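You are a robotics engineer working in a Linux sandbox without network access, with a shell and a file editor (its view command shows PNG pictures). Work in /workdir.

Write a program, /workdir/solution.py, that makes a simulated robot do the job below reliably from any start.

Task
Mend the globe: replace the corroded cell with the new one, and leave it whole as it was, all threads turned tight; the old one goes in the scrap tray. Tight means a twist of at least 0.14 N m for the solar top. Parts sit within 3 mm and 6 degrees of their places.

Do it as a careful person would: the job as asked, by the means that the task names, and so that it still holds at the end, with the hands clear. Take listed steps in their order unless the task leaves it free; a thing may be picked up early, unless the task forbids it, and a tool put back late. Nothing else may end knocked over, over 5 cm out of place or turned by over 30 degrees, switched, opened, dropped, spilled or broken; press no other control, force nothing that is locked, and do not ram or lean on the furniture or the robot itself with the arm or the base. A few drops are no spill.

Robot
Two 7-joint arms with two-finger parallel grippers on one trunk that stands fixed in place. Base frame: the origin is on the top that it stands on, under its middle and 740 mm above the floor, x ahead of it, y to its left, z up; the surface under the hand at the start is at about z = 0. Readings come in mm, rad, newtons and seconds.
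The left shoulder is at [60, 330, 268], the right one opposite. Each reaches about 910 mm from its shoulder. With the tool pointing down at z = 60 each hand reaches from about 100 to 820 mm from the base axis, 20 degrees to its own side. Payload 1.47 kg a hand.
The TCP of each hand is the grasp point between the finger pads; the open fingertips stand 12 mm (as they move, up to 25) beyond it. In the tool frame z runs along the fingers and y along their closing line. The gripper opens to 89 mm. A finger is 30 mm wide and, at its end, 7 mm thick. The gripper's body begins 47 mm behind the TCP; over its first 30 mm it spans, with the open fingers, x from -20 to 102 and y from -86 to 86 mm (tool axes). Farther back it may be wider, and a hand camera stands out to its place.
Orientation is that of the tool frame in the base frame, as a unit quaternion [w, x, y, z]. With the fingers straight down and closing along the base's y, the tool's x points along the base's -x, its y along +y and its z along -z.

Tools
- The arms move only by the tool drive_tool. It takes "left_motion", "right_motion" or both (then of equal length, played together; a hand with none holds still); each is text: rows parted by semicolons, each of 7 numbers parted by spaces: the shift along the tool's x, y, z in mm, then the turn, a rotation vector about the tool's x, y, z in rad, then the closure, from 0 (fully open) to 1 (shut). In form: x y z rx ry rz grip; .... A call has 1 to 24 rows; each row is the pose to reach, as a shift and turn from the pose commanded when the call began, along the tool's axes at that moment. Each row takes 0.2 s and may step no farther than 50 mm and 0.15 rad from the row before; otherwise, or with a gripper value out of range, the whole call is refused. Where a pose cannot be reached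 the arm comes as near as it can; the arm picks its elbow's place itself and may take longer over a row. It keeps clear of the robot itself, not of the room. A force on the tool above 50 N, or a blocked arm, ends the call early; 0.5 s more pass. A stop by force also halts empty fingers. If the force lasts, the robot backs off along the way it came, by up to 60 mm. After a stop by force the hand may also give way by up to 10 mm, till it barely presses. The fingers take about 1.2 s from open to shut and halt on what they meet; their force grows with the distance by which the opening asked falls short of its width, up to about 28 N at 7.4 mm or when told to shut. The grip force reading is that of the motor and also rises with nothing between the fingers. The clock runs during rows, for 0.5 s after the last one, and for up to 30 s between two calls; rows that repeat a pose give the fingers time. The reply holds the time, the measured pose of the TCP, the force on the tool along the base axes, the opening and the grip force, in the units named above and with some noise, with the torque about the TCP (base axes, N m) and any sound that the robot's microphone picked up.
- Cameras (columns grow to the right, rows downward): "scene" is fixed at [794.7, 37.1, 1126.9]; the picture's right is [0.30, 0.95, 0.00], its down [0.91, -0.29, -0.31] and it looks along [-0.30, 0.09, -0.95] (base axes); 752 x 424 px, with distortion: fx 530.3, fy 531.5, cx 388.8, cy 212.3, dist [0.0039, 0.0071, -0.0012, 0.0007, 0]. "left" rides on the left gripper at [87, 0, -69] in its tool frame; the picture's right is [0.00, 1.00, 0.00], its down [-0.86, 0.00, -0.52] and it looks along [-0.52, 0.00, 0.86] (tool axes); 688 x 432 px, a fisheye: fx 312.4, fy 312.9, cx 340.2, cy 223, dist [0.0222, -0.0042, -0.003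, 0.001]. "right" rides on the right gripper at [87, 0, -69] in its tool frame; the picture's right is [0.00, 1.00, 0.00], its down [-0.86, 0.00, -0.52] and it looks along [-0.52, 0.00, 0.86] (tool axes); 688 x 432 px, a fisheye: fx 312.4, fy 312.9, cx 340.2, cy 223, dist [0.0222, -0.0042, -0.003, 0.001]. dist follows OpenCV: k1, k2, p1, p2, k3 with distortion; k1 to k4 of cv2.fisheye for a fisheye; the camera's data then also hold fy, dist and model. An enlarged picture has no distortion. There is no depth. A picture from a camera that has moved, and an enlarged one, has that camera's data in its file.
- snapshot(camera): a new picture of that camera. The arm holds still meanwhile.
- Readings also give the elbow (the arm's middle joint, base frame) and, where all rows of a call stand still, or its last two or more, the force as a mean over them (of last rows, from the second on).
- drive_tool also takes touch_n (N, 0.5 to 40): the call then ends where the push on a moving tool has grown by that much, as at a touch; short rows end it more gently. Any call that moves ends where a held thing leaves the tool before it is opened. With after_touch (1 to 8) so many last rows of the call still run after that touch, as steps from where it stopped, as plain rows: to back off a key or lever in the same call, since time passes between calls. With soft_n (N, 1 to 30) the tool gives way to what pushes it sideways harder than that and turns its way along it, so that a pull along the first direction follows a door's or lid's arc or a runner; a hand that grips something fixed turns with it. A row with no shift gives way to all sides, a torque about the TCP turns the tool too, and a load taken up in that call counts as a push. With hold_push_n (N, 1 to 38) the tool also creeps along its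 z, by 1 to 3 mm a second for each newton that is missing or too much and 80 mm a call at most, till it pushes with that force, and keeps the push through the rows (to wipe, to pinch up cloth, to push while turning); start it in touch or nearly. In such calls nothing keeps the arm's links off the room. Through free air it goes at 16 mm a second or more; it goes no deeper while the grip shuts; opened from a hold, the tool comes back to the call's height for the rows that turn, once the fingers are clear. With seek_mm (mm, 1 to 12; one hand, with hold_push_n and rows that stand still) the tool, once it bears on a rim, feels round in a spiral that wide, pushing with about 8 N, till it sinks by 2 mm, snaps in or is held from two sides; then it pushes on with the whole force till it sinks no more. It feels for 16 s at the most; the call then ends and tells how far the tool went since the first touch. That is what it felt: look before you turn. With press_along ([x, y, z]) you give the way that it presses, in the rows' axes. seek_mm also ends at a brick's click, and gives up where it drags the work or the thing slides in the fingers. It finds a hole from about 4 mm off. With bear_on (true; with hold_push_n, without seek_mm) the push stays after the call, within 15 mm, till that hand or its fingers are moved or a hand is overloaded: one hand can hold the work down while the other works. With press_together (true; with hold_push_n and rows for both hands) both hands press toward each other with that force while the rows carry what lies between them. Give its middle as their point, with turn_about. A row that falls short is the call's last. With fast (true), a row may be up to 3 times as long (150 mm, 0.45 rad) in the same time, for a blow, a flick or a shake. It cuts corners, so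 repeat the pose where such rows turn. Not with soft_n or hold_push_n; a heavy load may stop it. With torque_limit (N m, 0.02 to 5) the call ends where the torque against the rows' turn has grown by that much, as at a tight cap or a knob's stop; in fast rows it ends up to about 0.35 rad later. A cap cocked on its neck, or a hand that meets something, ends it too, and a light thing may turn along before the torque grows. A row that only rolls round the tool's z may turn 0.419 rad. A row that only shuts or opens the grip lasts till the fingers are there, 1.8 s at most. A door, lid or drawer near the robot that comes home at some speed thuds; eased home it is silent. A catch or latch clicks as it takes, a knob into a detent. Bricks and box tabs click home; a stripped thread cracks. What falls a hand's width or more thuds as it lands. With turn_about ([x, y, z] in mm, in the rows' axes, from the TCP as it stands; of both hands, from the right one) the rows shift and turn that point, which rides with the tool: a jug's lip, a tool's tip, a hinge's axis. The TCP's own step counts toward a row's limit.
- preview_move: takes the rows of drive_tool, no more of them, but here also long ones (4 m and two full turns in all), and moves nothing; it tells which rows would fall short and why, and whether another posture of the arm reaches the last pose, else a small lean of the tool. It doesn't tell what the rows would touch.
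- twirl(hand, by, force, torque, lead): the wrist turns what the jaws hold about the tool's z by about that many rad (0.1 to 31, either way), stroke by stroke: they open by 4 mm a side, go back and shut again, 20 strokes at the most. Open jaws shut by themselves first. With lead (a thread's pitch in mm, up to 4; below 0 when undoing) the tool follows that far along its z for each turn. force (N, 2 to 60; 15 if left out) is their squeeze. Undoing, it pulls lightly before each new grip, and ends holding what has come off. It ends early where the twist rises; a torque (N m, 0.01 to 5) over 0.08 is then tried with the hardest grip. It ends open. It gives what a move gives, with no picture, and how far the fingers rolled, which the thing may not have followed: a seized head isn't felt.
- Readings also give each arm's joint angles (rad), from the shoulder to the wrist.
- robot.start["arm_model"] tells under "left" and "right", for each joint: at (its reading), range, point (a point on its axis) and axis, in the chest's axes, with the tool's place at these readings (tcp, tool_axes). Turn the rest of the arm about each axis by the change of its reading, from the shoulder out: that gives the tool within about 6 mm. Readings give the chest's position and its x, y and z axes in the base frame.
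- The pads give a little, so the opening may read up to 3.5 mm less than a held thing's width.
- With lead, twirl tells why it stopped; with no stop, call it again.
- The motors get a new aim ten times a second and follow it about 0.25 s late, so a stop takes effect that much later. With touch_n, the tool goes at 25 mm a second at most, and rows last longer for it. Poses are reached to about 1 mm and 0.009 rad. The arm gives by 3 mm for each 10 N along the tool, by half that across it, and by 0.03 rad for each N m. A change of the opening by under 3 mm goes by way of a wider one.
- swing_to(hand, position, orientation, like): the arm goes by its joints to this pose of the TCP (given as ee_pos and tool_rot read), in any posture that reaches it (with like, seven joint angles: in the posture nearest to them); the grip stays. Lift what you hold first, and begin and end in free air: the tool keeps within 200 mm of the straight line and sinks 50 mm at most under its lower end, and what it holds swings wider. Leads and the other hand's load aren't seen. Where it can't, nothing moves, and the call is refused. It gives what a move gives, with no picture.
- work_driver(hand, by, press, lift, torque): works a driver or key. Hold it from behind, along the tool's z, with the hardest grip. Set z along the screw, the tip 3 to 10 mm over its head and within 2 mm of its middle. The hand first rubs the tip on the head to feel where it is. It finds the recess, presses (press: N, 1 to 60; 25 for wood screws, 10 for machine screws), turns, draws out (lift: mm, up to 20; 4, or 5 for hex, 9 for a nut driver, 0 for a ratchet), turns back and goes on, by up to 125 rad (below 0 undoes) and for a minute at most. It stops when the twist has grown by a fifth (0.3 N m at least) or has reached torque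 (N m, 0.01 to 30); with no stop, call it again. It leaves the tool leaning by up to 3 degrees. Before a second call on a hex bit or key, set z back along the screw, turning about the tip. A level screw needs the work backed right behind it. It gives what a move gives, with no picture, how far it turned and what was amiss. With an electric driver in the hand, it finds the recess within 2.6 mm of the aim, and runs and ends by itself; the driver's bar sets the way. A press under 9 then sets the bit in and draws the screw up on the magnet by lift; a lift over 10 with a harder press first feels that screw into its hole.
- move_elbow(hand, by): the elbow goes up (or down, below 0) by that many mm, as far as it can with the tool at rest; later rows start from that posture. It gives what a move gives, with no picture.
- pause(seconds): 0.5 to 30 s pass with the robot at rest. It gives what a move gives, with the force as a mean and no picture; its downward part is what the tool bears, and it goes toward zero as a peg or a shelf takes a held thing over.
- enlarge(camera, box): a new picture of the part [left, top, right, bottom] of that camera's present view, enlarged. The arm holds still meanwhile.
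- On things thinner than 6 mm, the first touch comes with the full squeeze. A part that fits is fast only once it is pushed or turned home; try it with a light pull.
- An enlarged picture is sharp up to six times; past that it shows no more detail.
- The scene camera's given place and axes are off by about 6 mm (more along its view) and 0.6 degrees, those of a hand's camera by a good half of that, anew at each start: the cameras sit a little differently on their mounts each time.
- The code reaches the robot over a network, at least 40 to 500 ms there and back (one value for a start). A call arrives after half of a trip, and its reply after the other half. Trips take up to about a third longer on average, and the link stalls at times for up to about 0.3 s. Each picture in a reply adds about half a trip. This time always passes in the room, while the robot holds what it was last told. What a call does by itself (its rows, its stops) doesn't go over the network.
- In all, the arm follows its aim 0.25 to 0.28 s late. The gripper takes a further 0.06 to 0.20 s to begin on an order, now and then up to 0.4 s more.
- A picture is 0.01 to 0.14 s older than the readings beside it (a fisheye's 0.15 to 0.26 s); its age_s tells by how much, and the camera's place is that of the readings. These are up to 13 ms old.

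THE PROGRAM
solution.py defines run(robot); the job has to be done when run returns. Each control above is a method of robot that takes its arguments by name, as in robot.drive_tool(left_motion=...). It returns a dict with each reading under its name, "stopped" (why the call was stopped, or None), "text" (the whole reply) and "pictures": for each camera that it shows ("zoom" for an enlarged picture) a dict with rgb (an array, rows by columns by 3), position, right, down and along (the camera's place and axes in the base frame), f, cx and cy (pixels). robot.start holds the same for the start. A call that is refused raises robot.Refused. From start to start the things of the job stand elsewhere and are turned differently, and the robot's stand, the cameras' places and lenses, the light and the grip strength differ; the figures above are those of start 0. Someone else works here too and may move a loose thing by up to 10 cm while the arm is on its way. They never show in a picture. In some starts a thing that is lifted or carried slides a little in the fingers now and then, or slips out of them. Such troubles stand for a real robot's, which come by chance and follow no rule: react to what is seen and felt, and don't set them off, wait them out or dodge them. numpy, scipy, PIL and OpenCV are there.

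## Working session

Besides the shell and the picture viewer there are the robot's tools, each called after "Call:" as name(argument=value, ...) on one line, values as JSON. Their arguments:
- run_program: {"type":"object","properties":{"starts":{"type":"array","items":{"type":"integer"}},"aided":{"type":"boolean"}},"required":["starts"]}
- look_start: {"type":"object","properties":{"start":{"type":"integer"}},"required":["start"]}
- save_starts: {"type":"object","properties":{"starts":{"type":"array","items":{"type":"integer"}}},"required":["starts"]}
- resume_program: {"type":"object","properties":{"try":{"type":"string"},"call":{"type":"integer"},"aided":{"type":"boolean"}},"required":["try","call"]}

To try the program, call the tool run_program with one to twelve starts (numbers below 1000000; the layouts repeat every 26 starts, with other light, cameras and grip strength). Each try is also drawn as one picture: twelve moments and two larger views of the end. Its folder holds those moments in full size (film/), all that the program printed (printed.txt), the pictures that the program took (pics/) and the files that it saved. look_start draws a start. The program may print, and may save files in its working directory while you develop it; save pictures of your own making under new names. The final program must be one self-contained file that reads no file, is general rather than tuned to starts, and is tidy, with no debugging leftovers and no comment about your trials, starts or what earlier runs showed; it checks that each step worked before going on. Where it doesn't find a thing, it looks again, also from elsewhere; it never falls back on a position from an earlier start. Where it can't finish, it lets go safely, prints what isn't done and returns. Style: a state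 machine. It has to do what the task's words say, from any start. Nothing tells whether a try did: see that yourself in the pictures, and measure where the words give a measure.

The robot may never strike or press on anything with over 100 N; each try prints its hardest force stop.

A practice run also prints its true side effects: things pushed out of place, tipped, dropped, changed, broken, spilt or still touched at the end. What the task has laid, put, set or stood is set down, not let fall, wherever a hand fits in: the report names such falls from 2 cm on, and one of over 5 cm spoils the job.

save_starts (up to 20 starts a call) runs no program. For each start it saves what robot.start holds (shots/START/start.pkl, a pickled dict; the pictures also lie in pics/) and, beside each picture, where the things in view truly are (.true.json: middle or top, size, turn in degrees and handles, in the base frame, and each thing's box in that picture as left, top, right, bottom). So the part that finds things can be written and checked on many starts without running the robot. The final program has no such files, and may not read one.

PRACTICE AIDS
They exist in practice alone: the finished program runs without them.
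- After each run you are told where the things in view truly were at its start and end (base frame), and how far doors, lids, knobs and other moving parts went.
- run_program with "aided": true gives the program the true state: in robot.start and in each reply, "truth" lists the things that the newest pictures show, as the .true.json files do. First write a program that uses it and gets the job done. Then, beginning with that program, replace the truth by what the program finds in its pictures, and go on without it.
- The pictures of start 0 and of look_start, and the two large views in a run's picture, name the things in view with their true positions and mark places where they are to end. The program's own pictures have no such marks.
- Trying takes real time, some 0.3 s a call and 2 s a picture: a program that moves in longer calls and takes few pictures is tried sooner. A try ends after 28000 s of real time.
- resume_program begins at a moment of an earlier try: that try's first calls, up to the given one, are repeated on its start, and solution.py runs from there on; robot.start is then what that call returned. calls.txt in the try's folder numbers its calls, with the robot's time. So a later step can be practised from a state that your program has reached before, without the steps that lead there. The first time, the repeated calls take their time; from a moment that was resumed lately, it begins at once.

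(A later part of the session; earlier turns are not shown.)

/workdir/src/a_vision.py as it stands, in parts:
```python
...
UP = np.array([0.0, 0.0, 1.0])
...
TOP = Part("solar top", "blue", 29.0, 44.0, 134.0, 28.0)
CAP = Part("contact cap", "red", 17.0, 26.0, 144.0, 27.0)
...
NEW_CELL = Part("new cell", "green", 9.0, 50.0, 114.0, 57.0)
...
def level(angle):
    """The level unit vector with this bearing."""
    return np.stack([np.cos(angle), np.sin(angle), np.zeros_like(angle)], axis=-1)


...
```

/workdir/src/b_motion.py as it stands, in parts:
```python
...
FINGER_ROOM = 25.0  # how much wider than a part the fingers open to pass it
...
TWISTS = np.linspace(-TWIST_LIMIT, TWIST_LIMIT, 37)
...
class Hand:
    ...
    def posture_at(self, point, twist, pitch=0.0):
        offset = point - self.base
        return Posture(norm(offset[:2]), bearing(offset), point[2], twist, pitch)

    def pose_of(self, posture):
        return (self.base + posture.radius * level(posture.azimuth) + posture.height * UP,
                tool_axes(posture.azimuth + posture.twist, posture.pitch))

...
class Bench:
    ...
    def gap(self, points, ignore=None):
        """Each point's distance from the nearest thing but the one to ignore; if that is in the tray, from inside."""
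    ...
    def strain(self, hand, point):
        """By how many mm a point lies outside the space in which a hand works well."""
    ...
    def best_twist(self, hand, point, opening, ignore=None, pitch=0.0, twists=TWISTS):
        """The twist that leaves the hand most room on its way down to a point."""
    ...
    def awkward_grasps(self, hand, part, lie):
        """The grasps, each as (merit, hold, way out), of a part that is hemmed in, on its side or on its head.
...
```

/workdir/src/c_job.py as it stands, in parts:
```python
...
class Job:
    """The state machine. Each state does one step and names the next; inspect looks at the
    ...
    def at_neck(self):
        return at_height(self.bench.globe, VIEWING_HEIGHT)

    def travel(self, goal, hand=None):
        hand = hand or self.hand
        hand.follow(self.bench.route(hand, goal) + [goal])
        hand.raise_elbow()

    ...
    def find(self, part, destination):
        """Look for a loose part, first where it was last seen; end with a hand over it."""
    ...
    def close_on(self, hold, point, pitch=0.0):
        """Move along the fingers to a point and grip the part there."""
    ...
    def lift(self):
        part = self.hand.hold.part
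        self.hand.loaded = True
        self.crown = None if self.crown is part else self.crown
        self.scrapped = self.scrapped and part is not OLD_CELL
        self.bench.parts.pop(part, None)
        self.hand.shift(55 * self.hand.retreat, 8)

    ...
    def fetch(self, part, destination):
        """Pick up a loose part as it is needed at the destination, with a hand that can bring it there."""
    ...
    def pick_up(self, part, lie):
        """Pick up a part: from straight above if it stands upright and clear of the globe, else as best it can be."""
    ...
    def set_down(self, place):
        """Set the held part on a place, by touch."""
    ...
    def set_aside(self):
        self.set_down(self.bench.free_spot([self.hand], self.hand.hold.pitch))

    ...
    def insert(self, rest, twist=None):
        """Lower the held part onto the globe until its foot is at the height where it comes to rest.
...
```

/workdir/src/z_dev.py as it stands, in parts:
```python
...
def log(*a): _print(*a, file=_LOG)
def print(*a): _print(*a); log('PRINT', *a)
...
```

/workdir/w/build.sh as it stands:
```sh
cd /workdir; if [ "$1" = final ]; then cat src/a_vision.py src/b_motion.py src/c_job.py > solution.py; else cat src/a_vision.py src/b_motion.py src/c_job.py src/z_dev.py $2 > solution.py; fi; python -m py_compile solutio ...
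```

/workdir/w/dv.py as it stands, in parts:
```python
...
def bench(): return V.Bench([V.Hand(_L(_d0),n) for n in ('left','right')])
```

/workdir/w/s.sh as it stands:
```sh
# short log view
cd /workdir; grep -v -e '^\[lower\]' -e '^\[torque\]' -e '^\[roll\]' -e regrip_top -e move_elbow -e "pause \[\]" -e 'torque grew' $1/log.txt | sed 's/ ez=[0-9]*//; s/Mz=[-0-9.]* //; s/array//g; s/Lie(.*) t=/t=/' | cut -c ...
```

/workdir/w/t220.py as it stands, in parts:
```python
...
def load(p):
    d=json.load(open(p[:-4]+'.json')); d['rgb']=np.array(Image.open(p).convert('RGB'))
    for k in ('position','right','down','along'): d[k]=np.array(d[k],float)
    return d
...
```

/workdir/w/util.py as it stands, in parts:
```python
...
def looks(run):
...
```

```bash
cd /workdir && cat > w/x_resume.py <<'E'

# ======================= practice only: state at a resumed moment
_init0 = Job.__init__
def _init(self, robot):
    _init0(self, robot)
    self.link.fallen[TOP] = np.array([284., 69., 0.]); self.scrapped = self.clicked = True; self.crown = CAP
Job.__init__ = _init
E
sh w/build.sh dev w/x_resume.py; sed -n 222,230p runs/037_start220/calls.txt
```

```text
1641 solution.py
222 421.1 s drive_tool
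223 422.4 s drive_tool
224 425.2 s drive_tool
225 426.9 s drive_tool
226 428.5 s drive_tool
227 429.9 s pause
228 430.4 s snapshot
229 433.1 s drive_tool
230 436.1 s drive_tool
```

Call:
resume_program(try="runs/037_start220", call=228)

```text
start 220: the program ran to its end; ended at 658 s after 126 calls; force stops 2, the hardest at 50 N; side effects: none; picture: runs/039_start220/film.png
truly, at the start (base frame, mm): globe lantern middle [284.0, 69.0, 72.0], turned 25.0 degrees; new cell middle [411.0, 195.0, 33.0], turned -123.0 degrees; solar top middle [284.0, 69.0, 156.0], turned 25.0 degrees; scrap tray top [129.0, -61.0, 4.0], turned 54.0 degrees; globe lantern leaflet middle [365.0, 488.0, 133.0], turned 55.0 degrees; cell board middle [423.0, 239.0, 12.0], turned 40.0 degrees
truly, at the end (base frame, mm): globe lantern middle [286.0, 69.0, 72.0], turned 23.0 degrees; new cell middle [411.0, 195.0, 33.0], turned -123.0 degrees; contact cap middle [286.0, 69.0, 157.0], turned 23.0 degrees; solar top middle [286.0, 69.0, 156.0], turned 8.0 degrees; scrap tray top [129.0, -61.0, 4.0], turned 54.0 degrees; globe lantern leaflet middle [365.0, 488.0, 133.0], turned 55.0 degrees; cell board middle [423.0, 239.0, 12.0], turned 40.0 degrees
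The globe is mended: new cell in, cap clicked home, top tight, old cell in the tray.
```

```bash
cd /workdir && sh w/s.sh runs/039_start220 220 | head -60; grep -n -i -e stop -e force runs/039_start220/calls.txt | head; cat runs/039_start220/printed.txt
```

```text
    > 426.0 drive_tool ['stops so far: 2, the hardest at 50 N']
    > 427.8 drive_tool ['stops so far: 2, the hardest at 50 N']
    > 429.8 pause ['stops so far: 2, the hardest at 50 N']
    > 431.9 pause ['stops so far: 2, the hardest at 50 N']
[survey] -> inspect   leaf=[455.2  415.2    0.95] boxes={'scrap tray': ([123.45, -48.2 ,   0.95]), 'cell board': ([423.82, 242.49,   2.26])} parts={'new cell': ([424.65, 181.06,  25.  ])}
    > 443.0 drive_tool ['stops so far: 2, the hardest at 50 N']
    > 444.5 pause ['stops so far: 2, the hardest at 50 N']
    > 450.8 drive_tool ['stops so far: 2, the hardest at 50 N']
    > 452.2 pause ['stops so far: 2, the hardest at 50 N']
    > 456.5 drive_tool ['stops so far: 2, the hardest at 50 N']
    > 458.0 pause ['stops so far: 2, the hardest at 50 N']
    > 463.8 drive_tool ['stops so far: 2, the hardest at 50 N']
    > 467.1 pause ['stops so far: 2, the hardest at 50 N']
    > 471.8 drive_tool ['stops so far: 2, the hardest at 50 N']
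    > 473.3 pause ['stops so far: 2, the hardest at 50 N']
[calibrate] -> None t=473.3 r p=[272.7  91.2 251.8] b=-1.99 F=[ 0.7  0.1 -0.1] w=89.1  mount=[-0.63  1.03  3.83] [ 0.04 -0.27 -0.2 ]
    > 479.1 drive_tool ['stops so far: 2, the hardest at 50 N']
    > 480.6 pause ['stops so far: 2, the hardest at 50 N']
[inspect] -> put_on_top t=480.6 r p=[273.7  40.6 249.1] b=0.00 F=[ 0.5 -0.5  0.2] w=89.1  g=[286.41  69.14] crown=contact cap
    > 484.0 drive_tool ['stops so far: 2, the hardest at 50 N']
    > 488.2 drive_tool ['stops so far: 2, the hardest at 50 N']
    > 489.6 pause ['stops so far: 2, the hardest at 50 N']
    > 494.1 drive_tool ['stops so far: 2, the hardest at 50 N']
    > 495.5 pause ['stops so far: 2, the hardest at 50 N']
[examine] solar top [ 298.46 -101.54   22.  ] -> t=495.5 r p=[ 299.7 -101.    84.3] b=-1.59 F=[ 0.2  0.  -0.2] w=89.1  (([ 299.27, -101.49,   22.  ]), ([0., 0., 1.])) tilt=None
   ROOM solar top 44.9 globe 44.9
    > 497.9 drive_tool ['stops so far: 2, the hardest at 50 N']
    > 499.3 drive_tool ['stops so far: 2, the hardest at 50 N']
    > 500.6 drive_tool ['stops so far: 2, the hardest at 50 N']
    > 502.1 drive_tool ['stops so far: 2, the hardest at 50 N']
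    > 503.4 drive_tool ['stops so far: 2, the hardest at 50 N']
    > 506.7 drive_tool ['stops so far: 2, the hardest at 50 N']
    > 508.0 drive_tool ['stops so far: 2, the hardest at 50 N']
    > 510.5 drive_tool ['stops so far: 2, the hardest at 50 N']
[close_on] ('solar top', 58.0, 28.0, 0.0) [ 299.27 -101.49   28.  ] 0.0 -> None t=510.5 r p=[ 298.8 -101.    27.4] b=-1.59 F=[-0.4 -0.5  0.7] w=58.1 
    > 512.9 drive_tool ['stops so far: 2, the hardest at 50 N']
    > 519.3 drive_tool ['stops so far: 2, the hardest at 50 N']
    > 523.5 drive_tool ['stops so far: 2, the hardest at 50 N']
    > 524.9 pause ['stops so far: 2, the hardest at 50 N']
   held solar top 0.4 
    > 527.2 drive_tool ['stops so far: 2, the hardest at 50 N']
    > 528.6 drive_tool ['stops so far: 2, the hardest at 50 N']
    > 529.9 drive_tool ['stops so far: 2, the hardest at 50 N']
    > 531.3 drive_tool ['stops so far: 2, the hardest at 50 N']
    > 532.6 drive_tool ['stops so far: 2, the hardest at 50 N']
    > 534.0 drive_tool ['stops so far: 2, the hardest at 50 N']
    > 538.9 drive_tool ['stops so far: 2, the hardest at 50 N']
[insert] 138.5 2.2 -> None t=538.9 r p=[287.4  68.3 166. ] b=2.20 F=[ 4.2  1.7 -4. ] w=58.1 
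    > 541.9 drive_tool ['stops so far: 2, the hardest at 50 N']
    > 543.4 pause ['stops so far: 2, the hardest at 50 N']
    > 544.8 pause ['stops so far: 2, the hardest at 50 N']
    > 546.2 pause ['stops so far: 2, the hardest at 50 N']
    > 548.0 drive_tool ['stops so far: 2, the hardest at 50 N']
    > 549.4 pause ['stops so far: 2, the hardest at 50 N']
    > 550.9 pause ['stops so far: 2, the hardest at 50 N']
    > 552.3 pause ['stops so far: 2, the hardest at 50 N']
    > 553.8 drive_tool ['stops so far: 2, the hardest at 50 N']
    > 555.0 drive_tool ['stops so far: 2, the hardest at 50 N']
    > 556.5 drive_tool ['stops so far: 2, the hardest at 50 N']
    > 559.0 drive_tool ['stops so far: 2, the hardest at 50 N']
The globe is mended: new cell in, cap clicked home, top tight, old cell in the tray.
```

View /workdir/runs/039_start220/film.png

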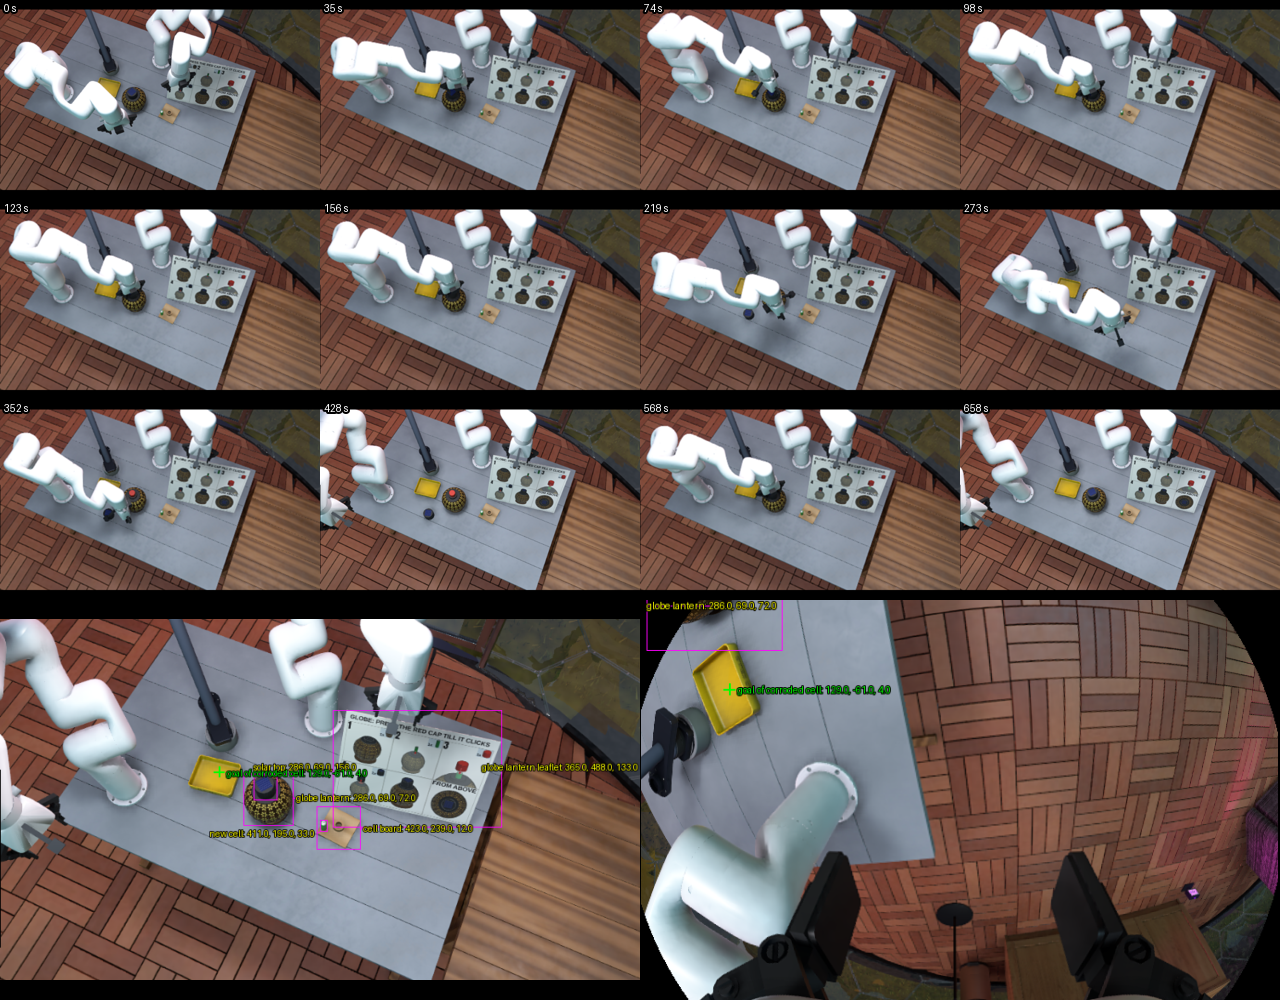

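```bash
cd /workdir && cat > w/x_stage.py <<'E'

# ======================= practice only: put a part beside the globe, on its head or side, and forget it
_S = dict(flip=False, done=False)
_te = Job.tell_ends
def _tell(self, part, lie, view):
    r = _te(self, part, lie, view)
    return r._replace(axis=-r.axis) if _S['flip'] else r
Job.tell_ends = _tell
def _stage(self, part, how, rng):
    b = self.bench; self.link.fallen[part] = b.globe; _S['flip'] = True
    if how == 'head': self.fetch(part, self.at_neck())
    else:
        self.pick_up(part, self.find(part, self.at_neck())); self.set_aside()
        lie = self.find(part, self.at_neck())
        _, hold, way = max([g for g in b.awkward_grasps(self.hand, part, lie) if not g[1].pitch], key=lambda g: g[0])
        self.travel(way[-1]); self.close_on(hold._replace(twists=TWISTS), self.hand.pose_of(way[0])[0]); self.lift()
    _S['flip'] = False; h = self.hand; opts = []
    for a in rng.permutation(np.arange(0, 6.28, 0.3)):
        p = b.globe + 101 * level(a)
        tw = b.best_twist(h, p + h.hold.hang * UP, h.hold.width + FINGER_ROOM)
        room = b.room(h, [h.posture_at(p + (h.hold.hang + r) * UP, tw) for r in (0, 25, 50)], h.hold.width + FINGER_ROOM)
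        if b.strain(h, p + 30 * UP) < 5 and b.gap(p + 10 * UP, 'globe') > 45: opts.append((min(room, 3), -len(opts), p))
    p = max(opts)[2]; self.set_down(p); b.parts.pop(part); self.link.fallen[part] = b.globe
    log('STAGED', part.name, how, p, round(max(opts)[0], 1))
_insp = Job.inspect
def _inspect(self):
    r = _insp(self); part, how = _S['what']
    if not _S['done'] and part in self.bench.parts and r == {TOP: 'pull_off_cap', CAP: 'scrap_old_cell', NEW_CELL: 'put_in_new_cell'}[part]:
        _S['done'] = True; _stage(self, part, how, _S['rng']); return 'inspect'
    return r
Job.inspect = _inspect
_run0 = run
def run(robot):
    _S['rng'] = rng = np.random.default_rng(int(abs(sum(robot.start['left_ee_pos']) + sum(robot.start['right_ee_pos'])) * 10))
    _S['what'] = _WHAT[rng.integers(len(_WHAT))]; log('PLAN', _S['what'][0].name, _S['what'][1]); _run0(robot)
_WHAT = [(TOP, 'head'), (TOP, 'head'), (TOP, 'side')]
E
sh w/build.sh dev w/x_stage.py
```

```text
1670 solution.py
```

Call:
run_program(starts=[220,73,74,75,76,77], aided=true)

```text
start 220: the program ran to its end; ended at 908 s after 464 calls; force stops 0; side effects: none; picture: runs/040_start220/film.png
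truly, at the start (base frame, mm): globe lantern middle [284.0, 69.0, 72.0], turned 25.0 degrees; new cell middle [411.0, 195.0, 33.0], turned -123.0 degrees; solar top middle [284.0, 69.0, 156.0], turned 25.0 degrees; scrap tray top [129.0, -61.0, 4.0], turned 54.0 degrees; globe lantern leaflet middle [365.0, 488.0, 133.0], turned 55.0 degrees; cell board middle [423.0, 239.0, 12.0], turned 40.0 degrees
truly, at the end (base frame, mm): globe lantern middle [285.0, 70.0, 72.0], turned 25.0 degrees; new cell middle [284.0, 69.0, 139.0], turned -126.0 degrees; solar top middle [285.0, 70.0, 156.0], turned 27.0 degrees; corroded cell middle [129.0, -60.0, 29.0], turned 40.0 degrees; scrap tray top [129.0, -61.0, 4.0], turned 54.0 degrees; globe lantern leaflet middle [365.0, 488.0, 133.0], turned 55.0 degrees; cell board middle [423.0, 239.0, 12.0], turned 40.0 degrees
The globe is mended: new cell in, cap clicked home, top tight, old cell in the tray.

start 73: the program ran to its end; ended at 660 s after 419 calls; force stops 0; side effects: none; picture: runs/040_start73/film.png
truly, at the start (base frame, mm): globe lantern middle [508.0, -190.0, 72.0], turned -36.0 degrees; new cell middle [561.0, -28.0, 25.0], turned -180.0 degrees; solar top middle [508.0, -190.0, 156.0], turned -36.0 degrees; scrap tray top [277.0, -27.0, 4.0], turned -33.0 degrees; scrap tray middle [277.0, -27.0, 14.0], turned -33.0 degrees
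truly, at the end (base frame, mm): globe lantern middle [509.0, -191.0, 72.0], turned -35.0 degrees; solar top middle [509.0, -191.0, 156.0], turned -58.0 degrees; corroded cell middle [278.0, -27.0, 29.0], turned 2.0 degrees; scrap tray top [277.0, -27.0, 4.0], turned -33.0 degrees
The globe is mended: new cell in, cap clicked home, top tight, old cell in the tray.

start 74: the program ran to its end; ended at 765 s after 481 calls; force stops 0; side effects: none; picture: runs/040_start74/film.png
truly, at the start (base frame, mm): globe lantern middle [442.0, 32.0, 72.0], turned 26.0 degrees; new cell middle [627.0, -70.0, 25.0], turned -47.0 degrees; solar top middle [442.0, 32.0, 156.0], turned 26.0 degrees; scrap tray top [240.0, -113.0, 4.0], turned 0.0 degrees; scrap tray middle [240.0, -113.0, 14.0], turned 0.0 degrees
truly, at the end (base frame, mm): globe lantern middle [443.0, 32.0, 72.0], turned 25.0 degrees; solar top middle [443.0, 32.0, 156.0], turned 107.0 degrees; corroded cell middle [239.0, -114.0, 29.0], turned 33.0 degrees; scrap tray top [240.0, -112.0, 4.0], turned 0.0 degrees
The globe is mended: new cell in, cap clicked home, top tight, old cell in the tray.

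start 75: the program ran to its end; ended at 888 s after 514 calls; force stops 0; side effects: none; picture: runs/040_start75/film.png
truly, at the start (base frame, mm): globe lantern middle [328.0, 92.0, 72.0], turned 26.0 degrees; new cell middle [527.0, 142.0, 25.0], turned 173.0 degrees; solar top middle [328.0, 92.0, 156.0], turned 26.0 degrees; scrap tray top [108.0, -95.0, 4.0], turned 48.0 degrees; globe lantern leaflet middle [339.0, 475.0, 133.0], turned 56.0 degrees; cell board middle [456.0, 215.0, 12.0], turned 54.0 degrees; scrap tray middle [108.0, -95.0, 14.0], turned 48.0 degrees
truly, at the end (base frame, mm): globe lantern middle [328.0, 93.0, 72.0], turned 25.0 degrees; new cell middle [328.0, 93.0, 139.0], turned -175.0 degrees; solar top middle [328.0, 93.0, 156.0], turned 107.0 degrees; corroded cell middle [108.0, -96.0, 29.0], turned 46.0 degrees; scrap tray top [108.0, -95.0, 4.0], turned 48.0 degrees; globe lantern leaflet middle [339.0, 475.0, 133.0], turned 56.0 degrees; cell board middle [456.0, 215.0, 12.0], turned 54.0 degrees
The globe is mended: new cell in, cap clicked home, top tight, old cell in the tray.

start 76: the program ran to its end; ended at 744 s after 411 calls; force stops 0; side effects: none; picture: runs/040_start76/film.png
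truly, at the start (base frame, mm): globe lantern middle [486.0, 16.0, 72.0], turned -11.0 degrees; new cell middle [705.0, -102.0, 33.0], turned -8.0 degrees; solar top middle [486.0, 16.0, 156.0], turned -11.0 degrees; scrap tray top [276.0, -88.0, 4.0], turned 1.0 degrees; scrap tray middle [276.0, -88.0, 14.0], turned 1.0 degrees
truly, at the end (base frame, mm): globe lantern middle [486.0, 16.0, 72.0], turned -11.0 degrees; contact cap middle [486.0, 15.0, 158.0], turned -4.0 degrees; solar top middle [386.0, 3.0, 29.0], turned 106.0 degrees; corroded cell middle [277.0, -89.0, 29.0], turned -37.0 degrees; scrap tray top [276.0, -88.0, 4.0], turned 1.0 degrees; scrap tray middle [276.0, -88.0, 14.0], turned 1.0 degrees; cell board middle [729.0, -71.0, 12.0], turned 22.0 degrees; globe lantern leaflet middle [807.0, 168.0, 133.0], turned 8.0 degrees
put_on_top: the hand met something on its way down to the solar top
put_on_top: the hand met something on its way down to the solar top
put_on_top: the hand met something on its way down to the solar top
put_on_top: the hand met something on its way down to the solar top
put_on_top: the hand met something on its way down to the solar top
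put_on_top: the hand met something on its way down to the solar top
Not finished: the solar top is not screwed tight

start 77: the program ran to its end; ended at 790 s after 390 calls; force stops 0; side effects: none; picture: runs/040_start77/film.png
truly, at the start (base frame, mm): globe lantern middle [246.0, 41.0, 72.0], turned 58.0 degrees; new cell middle [386.0, 192.0, 33.0], turned 39.0 degrees; solar top middle [246.0, 41.0, 156.0], turned 58.0 degrees; scrap tray top [84.0, -125.0, 4.0], turned 19.0 degrees; cell board middle [387.0, 231.0, 12.0], turned 40.0 degrees; globe lantern leaflet middle [337.0, 477.0, 133.0], turned 41.0 degrees; scrap tray middle [84.0, -125.0, 14.0], turned 19.0 degrees
truly, at the end (base frame, mm): globe lantern middle [246.0, 41.0, 72.0], turned 58.0 degrees; new cell middle [247.0, 42.0, 139.0], turned 37.0 degrees; contact cap middle [246.0, 41.0, 157.0], turned 52.0 degrees; solar top middle [425.0, -12.0, 29.0], turned -161.0 degrees; corroded cell middle [81.0, -125.0, 29.0], turned 77.0 degrees; scrap tray top [84.0, -124.0, 4.0], turned 19.0 degrees; globe lantern leaflet middle [337.0, 477.0, 133.0], turned 41.0 degrees; cell board middle [387.0, 231.0, 12.0], turned 40.0 degrees
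put_on_top: the right arm did not get where it was sent
inspect: the right arm did not get where it was sent
survey: the right arm did not get where it was sent
survey: the right arm did not get where it was sent
survey: the right arm did not get where it was sent
survey: the right arm did not get where it was sent
survey: the right arm did not get where it was sent
Not finished: the solar top is not screwed tight
```

```bash
cd /workdir && grep -h -e PLAN -e STAGED runs/040_*/log.txt; echo; sh w/s.sh runs/040_start76 250 | awk '/press_until|put_on_top/{f=1} f' | head -22; echo; sh w/s.sh runs/040_start77 330 | awk '/put_on_top/{f=1} f' | head -24
```

```text
PLAN solar top head
STAGED solar top head [368.26  13.78   0.  ] 3
PLAN solar top side
STAGED solar top side [ 547.39 -285.54    0.  ] 3
PLAN solar top head
STAGED solar top head [419.13 129.28   0.  ] 3
PLAN solar top head
STAGED solar top head [392.03  13.03   0.  ] 3
PLAN solar top side
STAGED solar top side [386.57  -0.15   0.  ] 3
PLAN solar top head
STAGED solar top head [330.37 -15.01   0.  ] 3

[inspect] -> put_on_top t=508.1 l p=[461.6  33.2 248.9] b=0.01 F=[ 0.3  0.8 -0.8] w=59.0 ERR globe lantern [ 0.09 -0.47] g=[486.09  15.53] crown=contact cap
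[examine] solar top [388.  -8.  22.] -> t=526.6 l p=[346.2  -9.7 103.5] b=-2.00 F=[ 0.1  0.4 -1.4] w=88.9 ERR solar top [0.86 0.68 0.  ] (([386.86,   3.68,  29.  ]), ([0.96, 0.27, 0.  ])) tilt=90
   ROOM solar top 6.3 globe 6.3
PRINT put_on_top: the hand met something on its way down to the solar top
[recover] -> None t=541.1 l p=[387.3   3.9 108.1] b=-2.08 F=[ 0.3 -0.7  0.2] w=82.8 
[inspect] -> put_on_top t=548.2 l p=[464.5  35.9 249.6] b=-0.12 F=[ 0.4 -0.5  0.3] w=82.8 ERR globe lantern [ 0.27 -0.44] g=[486.27  15.56] crown=contact cap
[examine] solar top [386.86   3.68  29.  ] -> t=566.7 l p=[346.4  -8.5 103.3] b=-2.00 F=[ 0.4 -0.9  0.6] w=89.0 ERR solar top [0.94 0.34 0.  ] (([386.94,   3.34,  29.  ]), ([0.96, 0.28, 0.  ])) tilt=90
   ROOM solar top 6.6 globe 6.6
PRINT put_on_top: the hand met something on its way down to the solar top
[recover] -> None t=579.9 l p=[386.6   4.2 107.8] b=-2.07 F=[ 0.3 -0.6  0. ] w=82.9 
[inspect] -> put_on_top t=584.9 l p=[499.2  43.5 249.6] b=-1.35 F=[ 0.7 -1.3  0.4] w=82.9 ERR globe lantern [-0.11 -0.49] g=[485.89  15.51] crown=contact cap
[examine] solar top [386.94   3.34  29.  ] -> t=602.2 l p=[346.3  -8.4 104.1] b=-2.00 F=[ 0.1 -0.2  0.4] w=88.7 ERR solar top [0.86 0.37 0.  ] (([386.86,   3.37,  29.  ]), ([0.96, 0.27, 0.  ])) tilt=90
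   ROOM solar top 6.3 globe 6.3
PRINT put_on_top: the hand met something on its way down to the solar top
[recover] -> None t=615.4 l p=[387.2   4.3 108.5] b=-2.08 F=[-1.3 -0.3  0.2] w=83.1 
[inspect] -> put_on_top t=622.8 l p=[462.7  33.2 250. ] b=0.00 F=[ 1.  -0.6  0. ] w=83.1 ERR globe lantern [ 0.26 -0.58] g=[486.26  15.42] crown=contact cap
[examine] solar top [386.86   3.37  29.  ] -> t=641.3 l p=[346.2  -8.8 104.6] b=-2.01 F=[-0.7  0.1  0. ] w=88.8 ERR solar top [1.03 0.49 0.  ] (([387.03,   3.49,  29.  ]), ([0.96, 0.27, 0.  ])) tilt=90
   ROOM solar top 6.6 globe 6.6
PRINT put_on_top: the hand met something on its way down to the solar top
[recover] -> None t=656.9 l p=[385.9   3.4 107.6] b=-2.08 F=[ 0.7 -0.1 -0.2] w=83.0 
[inspect] -> put_on_top t=664.4 l p=[463.   31.7 250.2] b=0.00 F=[ 1.  -0.4  0.2] w=83.0 ERR globe lantern [ 0.25 -0.48] g=[486.25  15.52] crown=contact cap
[examine] solar top [387.03   3.49  29.  ] -> t=683.6 l p=[347.1  -8.4 102.6] b=-2.00 F=[ 0.2 -0.2 -0.2] w=88.7 ERR solar top [0.89 0.35 0.  ] (([386.89,   3.35,  29.  ]), ([0.96, 0.27, 0.  ])) tilt=90

[inspect] -> put_on_top t=652.9 r p=[232.2  14.3 249.8] b=0.00 F=[0.5 0.1 0.2] w=0.1 ERR globe lantern [ 0.09 -0.28] g=[246.09  40.72] crown=contact cap
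[examine] solar top [327.    -6.25  22.  ] -> t=668.7 r p=[324.6 -10.   82.2] b=-1.34 F=[ 0.5  0.5 -0.1] w=89.0 ERR solar top [-0.28 -0.16  0.  ] (([326.72, -15.16,  22.  ]), ([-0., -0., -1.])) tilt=180
   ROOM solar top 6.8 globe 6.8
[close_on] ('solar top', 58.0, 33.5, 1.1) [330.62 -17.41  31.  ] -0.47 -> None t=693.4 r p=[331.3 -17.4  31.3] b=-1.38 F=[-0.2 -0.4  0.8] w=58.0 
[set_down] [430. -20.   0.] -> None t=718.3 r p=[430.  -20.8  92.2] b=1.20 F=[-0.1 -0.3 -0.2] w=82.8 
[examine] solar top [430. -20.  22.] -> t=737.8 r p=[410.   25.5 101. ] b=1.09 F=[0.7 0.1 0.5] w=88.8 ERR solar top [-0.13 -1.83  0.  ] (([424.87, -13.83,  29.  ]), ([-0.31,  0.95,  0.  ])) tilt=90
   ROOM solar top 36.4 globe 36.4
    > 741.4 drive_tool ['right hand out of reach, approached as far as the arm can: row 7 (row 7: joint 1 at its end (1 is at the shoulder); short by 2.0 mm and 0.07 rad)']
PRINT put_on_top: the right arm did not get where it was sent
    > 746.8 drive_tool ['right hand out of reach, approached as far as the arm can: row 1 (row 1: joint 1 at its end (1 is at the shoulder); short by 12.0 mm and 0.0 rad)']
[recover] -> None t=746.8 r p=[415.1  24.3 194.7] b=1.10 F=[ 0.1  0.2 -0.6] w=88.8 
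    > 748.4 drive_tool ['right hand out of reach, approached as far as the arm can: row 1 (row 1: joint 1 at its end (1 is at the shoulder); short by 15.0 mm and 0.0 rad)']
PRINT inspect: the right arm did not get where it was sent
    > 753.6 drive_tool ['right hand out of reach, approached as far as the arm can: row 1 (row 1: joint 1 at its end (1 is at the shoulder); short by 8.0 mm and 0.0 rad)']
[recover] -> None t=753.6 r p=[415.9  23.5 213.4] b=1.10 F=[-0.2  0.  -0.6] w=88.8 
    > 755.5 drive_tool ['right hand out of reach, approached as far as the arm can: row 1 (row 1: joint 1 at its end (1 is at the shoulder); short by 20.0 mm and 0.0 rad)']
PRINT survey: the right arm did not get where it was sent
    > 760.9 drive_tool ['right hand out of reach, approached as far as the arm can: row 1 (row 1: joint 1 at its end (1 is at the shoulder); short by 13.0 mm and 0.0 rad)']
[recover] -> None t=760.9 r p=[416.1  23.1 235.3] b=1.09 F=[-0.5  0.   0.2] w=88.8 
    > 762.8 drive_tool ['right hand out of reach, approached as far as the arm can: row 1 (row 1: joint 1 at its end (1 is at the shoulder); short by 12.0 mm and 0.0 rad)']
PRINT survey: the right arm did not get where it was sent
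    > 768.3 drive_tool ['right hand out of reach, approached as far as the arm can: row 1 (row 1: joint 1 at its end (1 is at the shoulder); short by 10.0 mm and 0.0 rad)']
[recover] -> None t=768.3 r p=[417.5  20.6 261.4] b=1.10 F=[ 0.8  0.3 -0.3] w=88.8 
    > 770.0 drive_tool ['right hand out of reach, approached as far as the arm can: row 1 (row 1: joint 1 at its end (1 is at the shoulder); short by 19.0 mm and 0.017 rad)']
```

View /workdir/runs/040_start77/film.png

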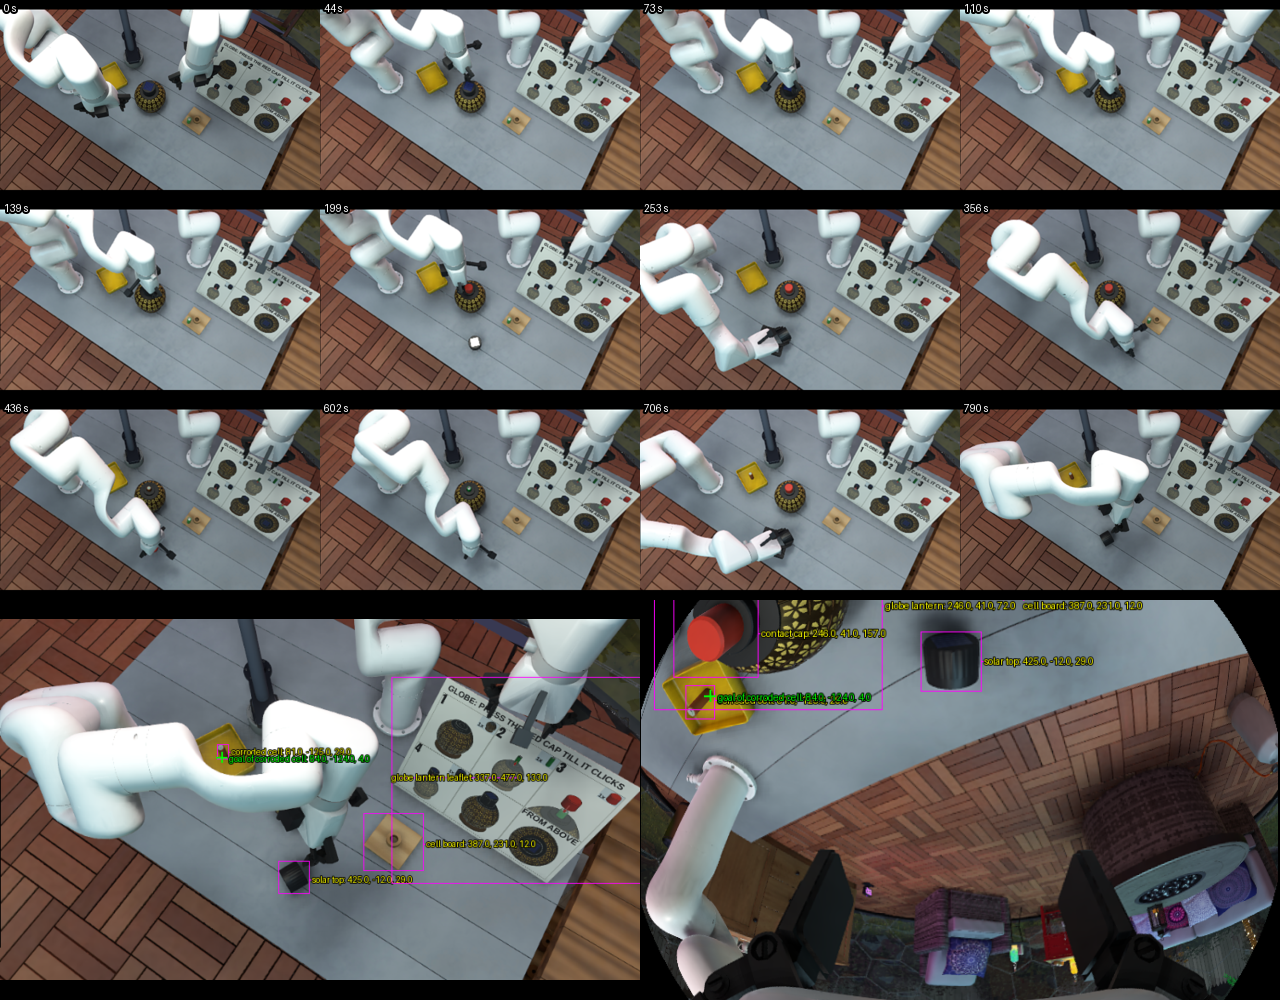

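```bash
cd /workdir && python - <<'E'
import sys; sys.path.insert(0,'w')
import pickle,numpy as np,glob
np.set_printoptions(precision=2,suppress=True,linewidth=200)
def L(run):
    o=[]
    with open(run+'/looks.pkl','rb') as f:
        while True:
            try: o.append(pickle.load(f))
            except EOFError: return o
st=pickle.load(open('shots/25/start.pkl','rb'))
for h in ('left','right'): print(h,np.array(st['arm_model'][h]['range']).tolist(), np.array(st['arm_model'][h]['at']))
for l in L('runs/040_start77')[::2]+L('runs/040_start77')[-3:]:
    n=l['now']; print(l['time'],np.array(n['right_joint angles']),np.array(n['right_elbow']).round(),np.array(n['right_ee_pos']).round(),l['who'][-3:-2])
J={h:[] for h in('left','right')}
for d in sorted(glob.glob('runs/03[2-4]_*')+glob.glob('runs/02[5-9]_*')+glob.glob('runs/040_*')):
    try: o=L(d)
    except: continue
    for h in J:
        a=np.array([l['now'][h+'_joint angles'] for l in o if 'now' in l])
        if len(a): J[h].append((d[5:],a.min(0),a.max(0)))
for h in J:
    print(h,'min',np.min([x[1] for x in J[h]],0),'max',np.max([x[2] for x in J[h]],0))
    print(' j1 min',np.sort([x[1][0] for x in J[h]])[:12],' j1 max',np.sort([x[2][0] for x in J[h]])[-12:])
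E
grep -e 'touch' -e 'stopped' runs/040_start76/log.txt | tail -3 | cut -c1-330
```

```text
left [[-3.05433, 3.05433], [-2.02458, 2.05949], [-3.05433, 3.05433], [-0.05236, 3.15905], [-3.05433, 3.05433], [-1.65806, 3.10669], [-3.05433, 3.05433]] [ 1.09 -0.63 -0.41  2.06 -0.24  1.67 -2.42]
right [[-3.05433, 3.05433], [-2.02458, 2.05949], [-3.05433, 3.05433], [-0.05236, 3.15905], [-3.05433, 3.05433], [-1.65806, 3.10669], [-3.05433, 3.05433]] [ 0.99 -0.33 -0.31  1.81 -0.1   1.64 -2.46]
12.3 [ 0.16 -0.7  -0.31  2.17 -0.2   1.65 -0.75] [ -88. -369.  524.] [ 322. -426.  379.] ['run']
17.0 [ 0.16 -0.7  -0.31  2.17 -0.2   1.65 -0.75] [ -86. -371.  524.] [ 322. -426.  379.] ['survey']
39.6 [ 0.73 -0.04  0.34  2.01  0.02  1.16 -2.  ] [  79. -288.  563.] [277.  80. 250.] ['calibrate']
53.3 [ 0.4  -0.37  0.72  2.26  0.26  1.18  0.66] [ -16. -324.  555.] [200.  35. 246.] ['calibrate']
67.5 [ 0.49 -0.36  0.55  2.29  0.19  1.18 -0.16] [  -5. -330.  558.] [235.  10. 248.] ['view_globe']
138.5 [ 0.14 -0.17  0.94  2.33  0.17  0.92  2.05] [  36. -293.  561.] [247.  41. 167.] ['regrip_top']
208.4 [ 0.35  0.3   0.41  1.95 -0.15  0.93  0.42] [ 176. -264.  533.] [450.  22. 142.] ['examine']
270.6 [ 0.56  0.1   0.13  2.18 -0.03  0.86 -0.28] [ 123. -281.  553.] [420. -30. 143.] ['examine']
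283.3 [ 0.56  0.24  0.24  2.14 -0.09  0.77 -1.04] [ 155. -254.  542.] [403.  20. 102.] ['tell_ends']
338.2 [ 0.72  0.47  0.07  1.85 -0.04  0.82 -1.07] [ 196. -209.  506.] [457.  65.  82.] ['examine']
389.7 [ 1.1  -0.3   0.    2.29  0.    1.15 -0.  ] [  40. -359.  562.] [232.  14. 249.] ['run']
445.6 [ 1.07 -0.3   0.04  2.29  0.01  1.16 -0.01] [  42. -357.  563.] [232.  14. 249.] ['view_globe']
490.1 [ 2.29 -1.29 -0.89  2.99 -0.86  1.38  0.71] [ 267. -506.  384.] [  81. -126.  121.] ['scrap_old_cell']
506.2 [ 1.53  0.68 -0.73  1.42  0.47  1.22 -0.08] [ 105. -119.  472.] [388. 196. 172.] ['examine']
530.8 [ 1.71 -0.35 -0.57  2.28 -0.2   1.17 -0.31] [  97. -384.  558.] [245.  10. 249.] ['view_globe']
576.2 [ 1.32  0.38 -0.7   1.91  0.29  0.96  0.48] [ 127. -200.  526.] [469.   9. 143.] ['examine']
609.9 [ 1.47 -0.32 -0.33  2.28 -0.11  1.17  0.09] [  74. -378.  560.] [234.  12. 251.] ['view_globe']
661.6 [ 1.16 -0.1  -0.28  2.34 -0.03  0.9   0.57] [  82. -317.  563.] [326.  -8. 165.] ['examine']
725.9 [ 2.81 -0.29 -2.06  2.12 -0.32  0.91 -0.07] [ 179. -321.  539.] [430. -20. 144.] ['examine']
737.8 [ 2.9  -0.56 -2.01  2.06 -0.64  0.93 -0.64] [ 242. -328.  505.] [410.  26. 101.] ['tell_ends']
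725.9 [ 2.81 -0.29 -2.06  2.12 -0.32  0.91 -0.07] [ 179. -321.  539.] [430. -20. 144.] ['examine']
732.2 [ 2.79 -0.53 -2.02  2.14 -0.65  0.86 -0.65] [ 232. -344.  511.] [426. -17.  85.] ['examine']
737.8 [ 2.9  -0.56 -2.01  2.06 -0.64  0.93 -0.64] [ 242. -328.  505.] [410.  26. 101.] ['tell_ends']
left min [-1.02 -1.36 -2.58  1.02 -0.9   0.52 -2.33] max [3.05 1.93 1.01 3.05 1.04 2.12 2.33]
 j1 min [-1.02 -0.46 -0.44 -0.4  -0.28 -0.26 -0.24 -0.24 -0.2  -0.19 -0.19 -0.17]  j1 max [1.33 1.35 1.38 1.4  1.51 1.56 1.78 1.78 2.08 2.2  3.04 3.05]
right min [-1.84 -1.29 -2.48  0.94 -0.86  0.55 -2.34] max [2.98 0.89 2.65 3.12 0.82 1.68 2.53]
 j1 min [-1.84 -1.18 -0.89 -0.89 -0.79 -0.78 -0.67 -0.62 -0.55 -0.55 -0.48 -0.46]  j1 max [1.23 1.35 1.55 1.6  1.65 1.78 1.79 1.8  1.86 1.93 2.9  2.98]
```

```bash
cd /workdir && grep -n -B4 -A2 'met something' runs/040_start76/log.txt | head -24 | cut -c1-330; python - <<'E'
import sys; sys.path.insert(0,'w')
import pickle,numpy as np,glob
np.set_printoptions(precision=2,suppress=True,linewidth=200)
def L(run):
    o=[]
    with open(run+'/looks.pkl','rb') as f:
        while True:
            try: o.append(pickle.load(f))
            except EOFError: return o
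R=[]
for d in sorted(glob.glob('runs/03[2-4]_*')+glob.glob('runs/02[5-9]_*')+glob.glob('runs/040_*')):
    try: o=L(d)
    except: continue
    for h,s in (('left',-1),('right',1)):
        w=[(l['now'][h+'_joint angles'][0]-s*np.arctan2(l['now'][h+'_ee_pos'][1]+330*s,l['now'][h+'_ee_pos'][0]-60),l['time']) for l in o if 'now' in l]
        if w: R.append((max(w,key=lambda x:abs(x[0])),d[5:],h))
R.sort(key=lambda r:-abs(r[0][0])); print(len(R)); print([(round(float(r[0][0]),2),r[0][1],r[1],r[2][0]) for r in R[:24]])
for l in L('runs/040_start76'):
    if 520<l['time']<550: n=l['now']; print(l['time'],np.array(n['left_joint angles']),np.array(n['left_elbow']).round(),np.array(n['left_ee_pos']).round(), np.array(n['right_ee_pos']).round())
E
ls runs/040_start76/film
```

```text
62-    > 504.2 drive_tool ['heard: snap']
63-[inspect] -> put_on_top t=508.1 l p=[461.6  33.2 248.9] b=0.01 F=[ 0.3  0.8 -0.8] Mz=0.02 w=59.0 ez=557 ERR globe lantern [ 0.09 -0.47] g=[486.09  15.53] crown=contact cap
64-[examine] solar top [388.  -8.  22.] -> Lie(middle=array([386.86,   3.68,  29.  ]), axis=array([0.96, 0.27, 0.  ])) t=526.6 l p=[346.2  -9.7 103.5] b=-2.00 F=[ 0.1  0.4 -1.4] Mz=0.02 w=88.9 ez=556 ERR solar top [0.86 0.68 0.  ] (array([386.86,   3.68,  29.  ]), array([0.96, 0.27, 0.  ])) tilt=90
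65-   ROOM solar top 6.3 globe 6.3
66:PRINT put_on_top: the hand met something on its way down to the solar top
67-[recover] -> None t=541.1 l p=[387.3   3.9 108.1] b=-2.08 F=[ 0.3 -0.7  0.2] Mz=-0.03 w=82.8 ez=550 
68-[inspect] -> put_on_top t=548.2 l p=[464.5  35.9 249.6] b=-0.12 F=[ 0.4 -0.5  0.3] Mz=-0.02 w=82.8 ez=556 ERR globe lantern [ 0.27 -0.44] g=[486.27  15.56] crown=contact cap
69-[examine] solar top [386.86   3.68  29.  ] -> Lie(middle=array([386.94,   3.34,  29.  ]), axis=array([0.96, 0.28, 0.  ])) t=566.7 l p=[346.4  -8.5 103.3] b=-2.00 F=[ 0.4 -0.9  0.6] Mz=-0.03 w=89.0 ez=554 ERR solar top [0.94 0.34 0.  ] (array([386.94,   3.34,  29.  ]), array([0.96, 0.28, 0.  ])) tilt=90
70-   ROOM solar top 6.6 globe 6.6
71:PRINT put_on_top: the hand met something on its way down to the solar top
72-[recover] -> None t=579.9 l p=[386.6   4.2 107.8] b=-2.07 F=[ 0.3 -0.6  0. ] Mz=0.0 w=82.9 ez=551 
73-[inspect] -> put_on_top t=584.9 l p=[499.2  43.5 249.6] b=-1.35 F=[ 0.7 -1.3  0.4] Mz=0.02 w=82.9 ez=547 ERR globe lantern [-0.11 -0.49] g=[485.89  15.51] crown=contact cap
74-[examine] solar top [386.94   3.34  29.  ] -> Lie(middle=array([386.86,   3.37,  29.  ]), axis=array([0.96, 0.27, 0.  ])) t=602.2 l p=[346.3  -8.4 104.1] b=-2.00 F=[ 0.1 -0.2  0.4] Mz=0.01 w=88.7 ez=554 ERR solar top [0.86 0.37 0.  ] (array([386.86,   3.37,  29.  ]), array([0.96, 0.27, 0.  ])) tilt=90
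75-   ROOM solar top 6.3 globe 6.3
76:PRINT put_on_top: the hand met something on its way down to the solar top
77-[recover] -> None t=615.4 l p=[387.2   4.3 108.5] b=-2.08 F=[-1.3 -0.3  0.2] Mz=-0.02 w=83.1 ez=551 
78-[inspect] -> put_on_top t=622.8 l p=[462.7  33.2 250. ] b=0.00 F=[ 1.  -0.6  0. ] Mz=-0.02 w=83.1 ez=554 ERR globe lantern [ 0.26 -0.58] g=[486.26  15.42] crown=contact cap
79-[examine] solar top [386.86   3.37  29.  ] -> Lie(middle=array([387.03,   3.49,  29.  ]), axis=array([0.96, 0.27, 0.  ])) t=641.3 l p=[346.2  -8.8 104.6] b=-2.01 F=[-0.7  0.1  0. ] Mz=0.02 w=88.8 ez=554 ERR solar top [1.03 0.49 0.  ] (array([387.03,   3.49,  29.  ]), array([0.96, 0.27, 0.  ])) tilt=90
80-   ROOM solar top 6.6 globe 6.6
81:PRINT put_on_top: the hand met something on its way down to the solar top
82-[recover] -> None t=656.9 l p=[385.9   3.4 107.6] b=-2.08 F=[ 0.7 -0.1 -0.2] Mz=0.01 w=83.0 ez=549 
83-[inspect] -> put_on_top t=664.4 l p=[463.   31.7 250.2] b=0.00 F=[ 1.  -0.4  0.2] Mz=0.0 w=83.0 ez=560 ERR globe lantern [ 0.25 -0.48] g=[486.25  15.52] crown=contact cap
84-[examine] solar top [387.03   3.49  29.  ] -> Lie(middle=array([386.89,   3.35,  29.  ]), axis=array([0.96, 0.27, 0.  ])) t=683.6 l p=[347.1  -8.4 102.6] b=-2.00 F=[ 0.2 -0.2 -0.2] Mz=0.03 w=88.7 ez=556 ERR solar top [0.89 0.35 0.  ] (array([386.89,   3.35,  29.  ]), array([0.96, 0.27, 0.  ])) tilt=90
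85-   ROOM solar top 6.7 globe 6.7
142
[(-2.67, 277.5, '028_start116', 'r'), (2.45, 500.3, '026_start69', 'r'), (2.27, 618.9, '026_start66', 'l'), (2.23, 536.1, '025_start52', 'l'), (2.11, 725.9, '040_start77', 'r'), (-1.55, 638.1, '040_start74', 'r'), (-1.21, 46.6, '040_start220', 'r'), (-1.16, 227.9, '029_start131', 'r'), (1.12, 319.4, '040_start76', 'l'), (-1.11, 149.2, '029_start134', 'r'), (-1.07, 268.8, '034_start143', 'l'), (1.04, 247.6, '033_start138', 'l'), (-1.03, 196.3, '029_start130', 'r'), (1.03, 439.1, '028_start118', 'l'), (-1.01, 385.9, '034_start140', 'r'), (-0.98, 85.3, '029_start129', 'r'), (-0.98, 79.5, '032_start129', 'r'), (-0.96, 46.5, '034_start142', 'r'), (-0.95, 50.0, '034_start147', 'r'), (-0.92, 52.2, '026_start72', 'r'), (-0.91, 49.8, '025_start64', 'r'), (-0.91, 151.4, '026_start67', 'l'), (-0.91, 50.4, '028_start121', 'r'), (-0.9, 32.8, '025_start67', 'l')]
521.5 [ 0.39  0.21  0.39  2.27 -0.12  0.69 -1.87] [153. 271. 542.] [387.   6.  83.] [ 323. -426.  380.]
526.6 [ 0.41  0.12  0.46  2.31 -0.07  0.74 -1.94] [126. 276. 556.] [346. -10. 104.] [ 323. -426.  380.]
548.2 [ 0.3   0.09  0.34  1.87 -0.03  1.18 -0.1 ] [130. 291. 556.] [464.  36. 250.] [ 323. -426.  380.]
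00_0s.png
01_41s.png
02_65s.png
03_102s.png
04_131s.png
05_189s.png
06_234s.png
07_312s.png
08_393s.png
09_547s.png
10_640s.png
11_744s.png
```

```bash
cd /workdir && awk '$2>525 && $2<543' runs/040_start76/calls.txt; cat > solution.py <<'E'
import numpy as np
def run(robot):
    s = robot.start
    print(s['left_ee_pos'], s['left_tool_rot'], s['left_grip_width'])
    g = max(1 - s['left_grip_width'] / 89, 0)
    for k in range(3):
        r = robot.drive_tool(left_motion=';'.join(f'0 0 {3*(i+1)} 0 0 0 {g:.3f}' for i in range(10)), touch_n=4)
        print(r['left_ee_pos'], r['left_force'], r['left_torque'], r['stopped'])
        if r['stopped']: break
    r = robot.pause(seconds=1); print(r['left_ee_pos'], r['left_force'], r['left_torque'])
    robot.snapshot(camera='left'); robot.snapshot(camera='scene'); robot.snapshot(camera='right')
E
```

```text
288 525.4 s drive_tool
289 526.6 s pause
290 526.8 s snapshot
291 529.7 s drive_tool
292 530.8 s drive_tool
293 531.9 s drive_tool
294 533.1 s drive_tool
295 536.5 s drive_tool
296 537.9 s drive_tool
297 538.8 s drive_tool
298 539.7 s drive_tool
299 541.1 s drive_tool
```

Call:
resume_program(try="runs/040_start76", call=294)

```text
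start 76: the program ran to its end; ended at 541 s after 7 calls; force stops 0; side effects: globe body is still touched; picture: runs/041_start76/film.png
truly, at the start (base frame, mm): globe lantern middle [486.0, 16.0, 72.0], turned -11.0 degrees; new cell middle [705.0, -102.0, 33.0], turned -8.0 degrees; solar top middle [486.0, 16.0, 156.0], turned -11.0 degrees; scrap tray top [276.0, -88.0, 4.0], turned 1.0 degrees; scrap tray middle [276.0, -88.0, 14.0], turned 1.0 degrees
truly, at the end (base frame, mm): globe lantern middle [486.0, 16.0, 72.0], turned -11.0 degrees; contact cap middle [486.0, 15.0, 158.0], turned -4.0 degrees; solar top middle [208.0, 185.0, 22.0], turned 21.0 degrees; corroded cell middle [276.0, -88.0, 29.0], turned -37.0 degrees; scrap tray top [276.0, -88.0, 4.0], turned 1.0 degrees; scrap tray middle [276.0, -88.0, 14.0], turned 1.0 degrees; cell board middle [729.0, -71.0, 12.0], turned 22.0 degrees
[387.0, 3.7, 108.7] [0.002, -0.136, 0.991, 0.0] 83.0
[386.8, 3.3, 78.4] [0.4, 1.3, -0.5] [-0.02, -0.01, 0.0] None
[387.0, 3.3, 48.7] [0.3, 0.2, 0.6] [-0.03, 0.01, 0.0] None
[387.2, 3.1, 48.1] [-0.7, 0.6, 1.1] [0.0, -0.01, 0.06] stopped in row 2 (left hand): the force on the tool changed by as much as was asked; the commanded pose now lies on the row's line, as far along as the tool got
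[387.2, 3.0, 48.1] [0.0, -0.1, 0.3] [-0.03, -0.07, -0.01]
```

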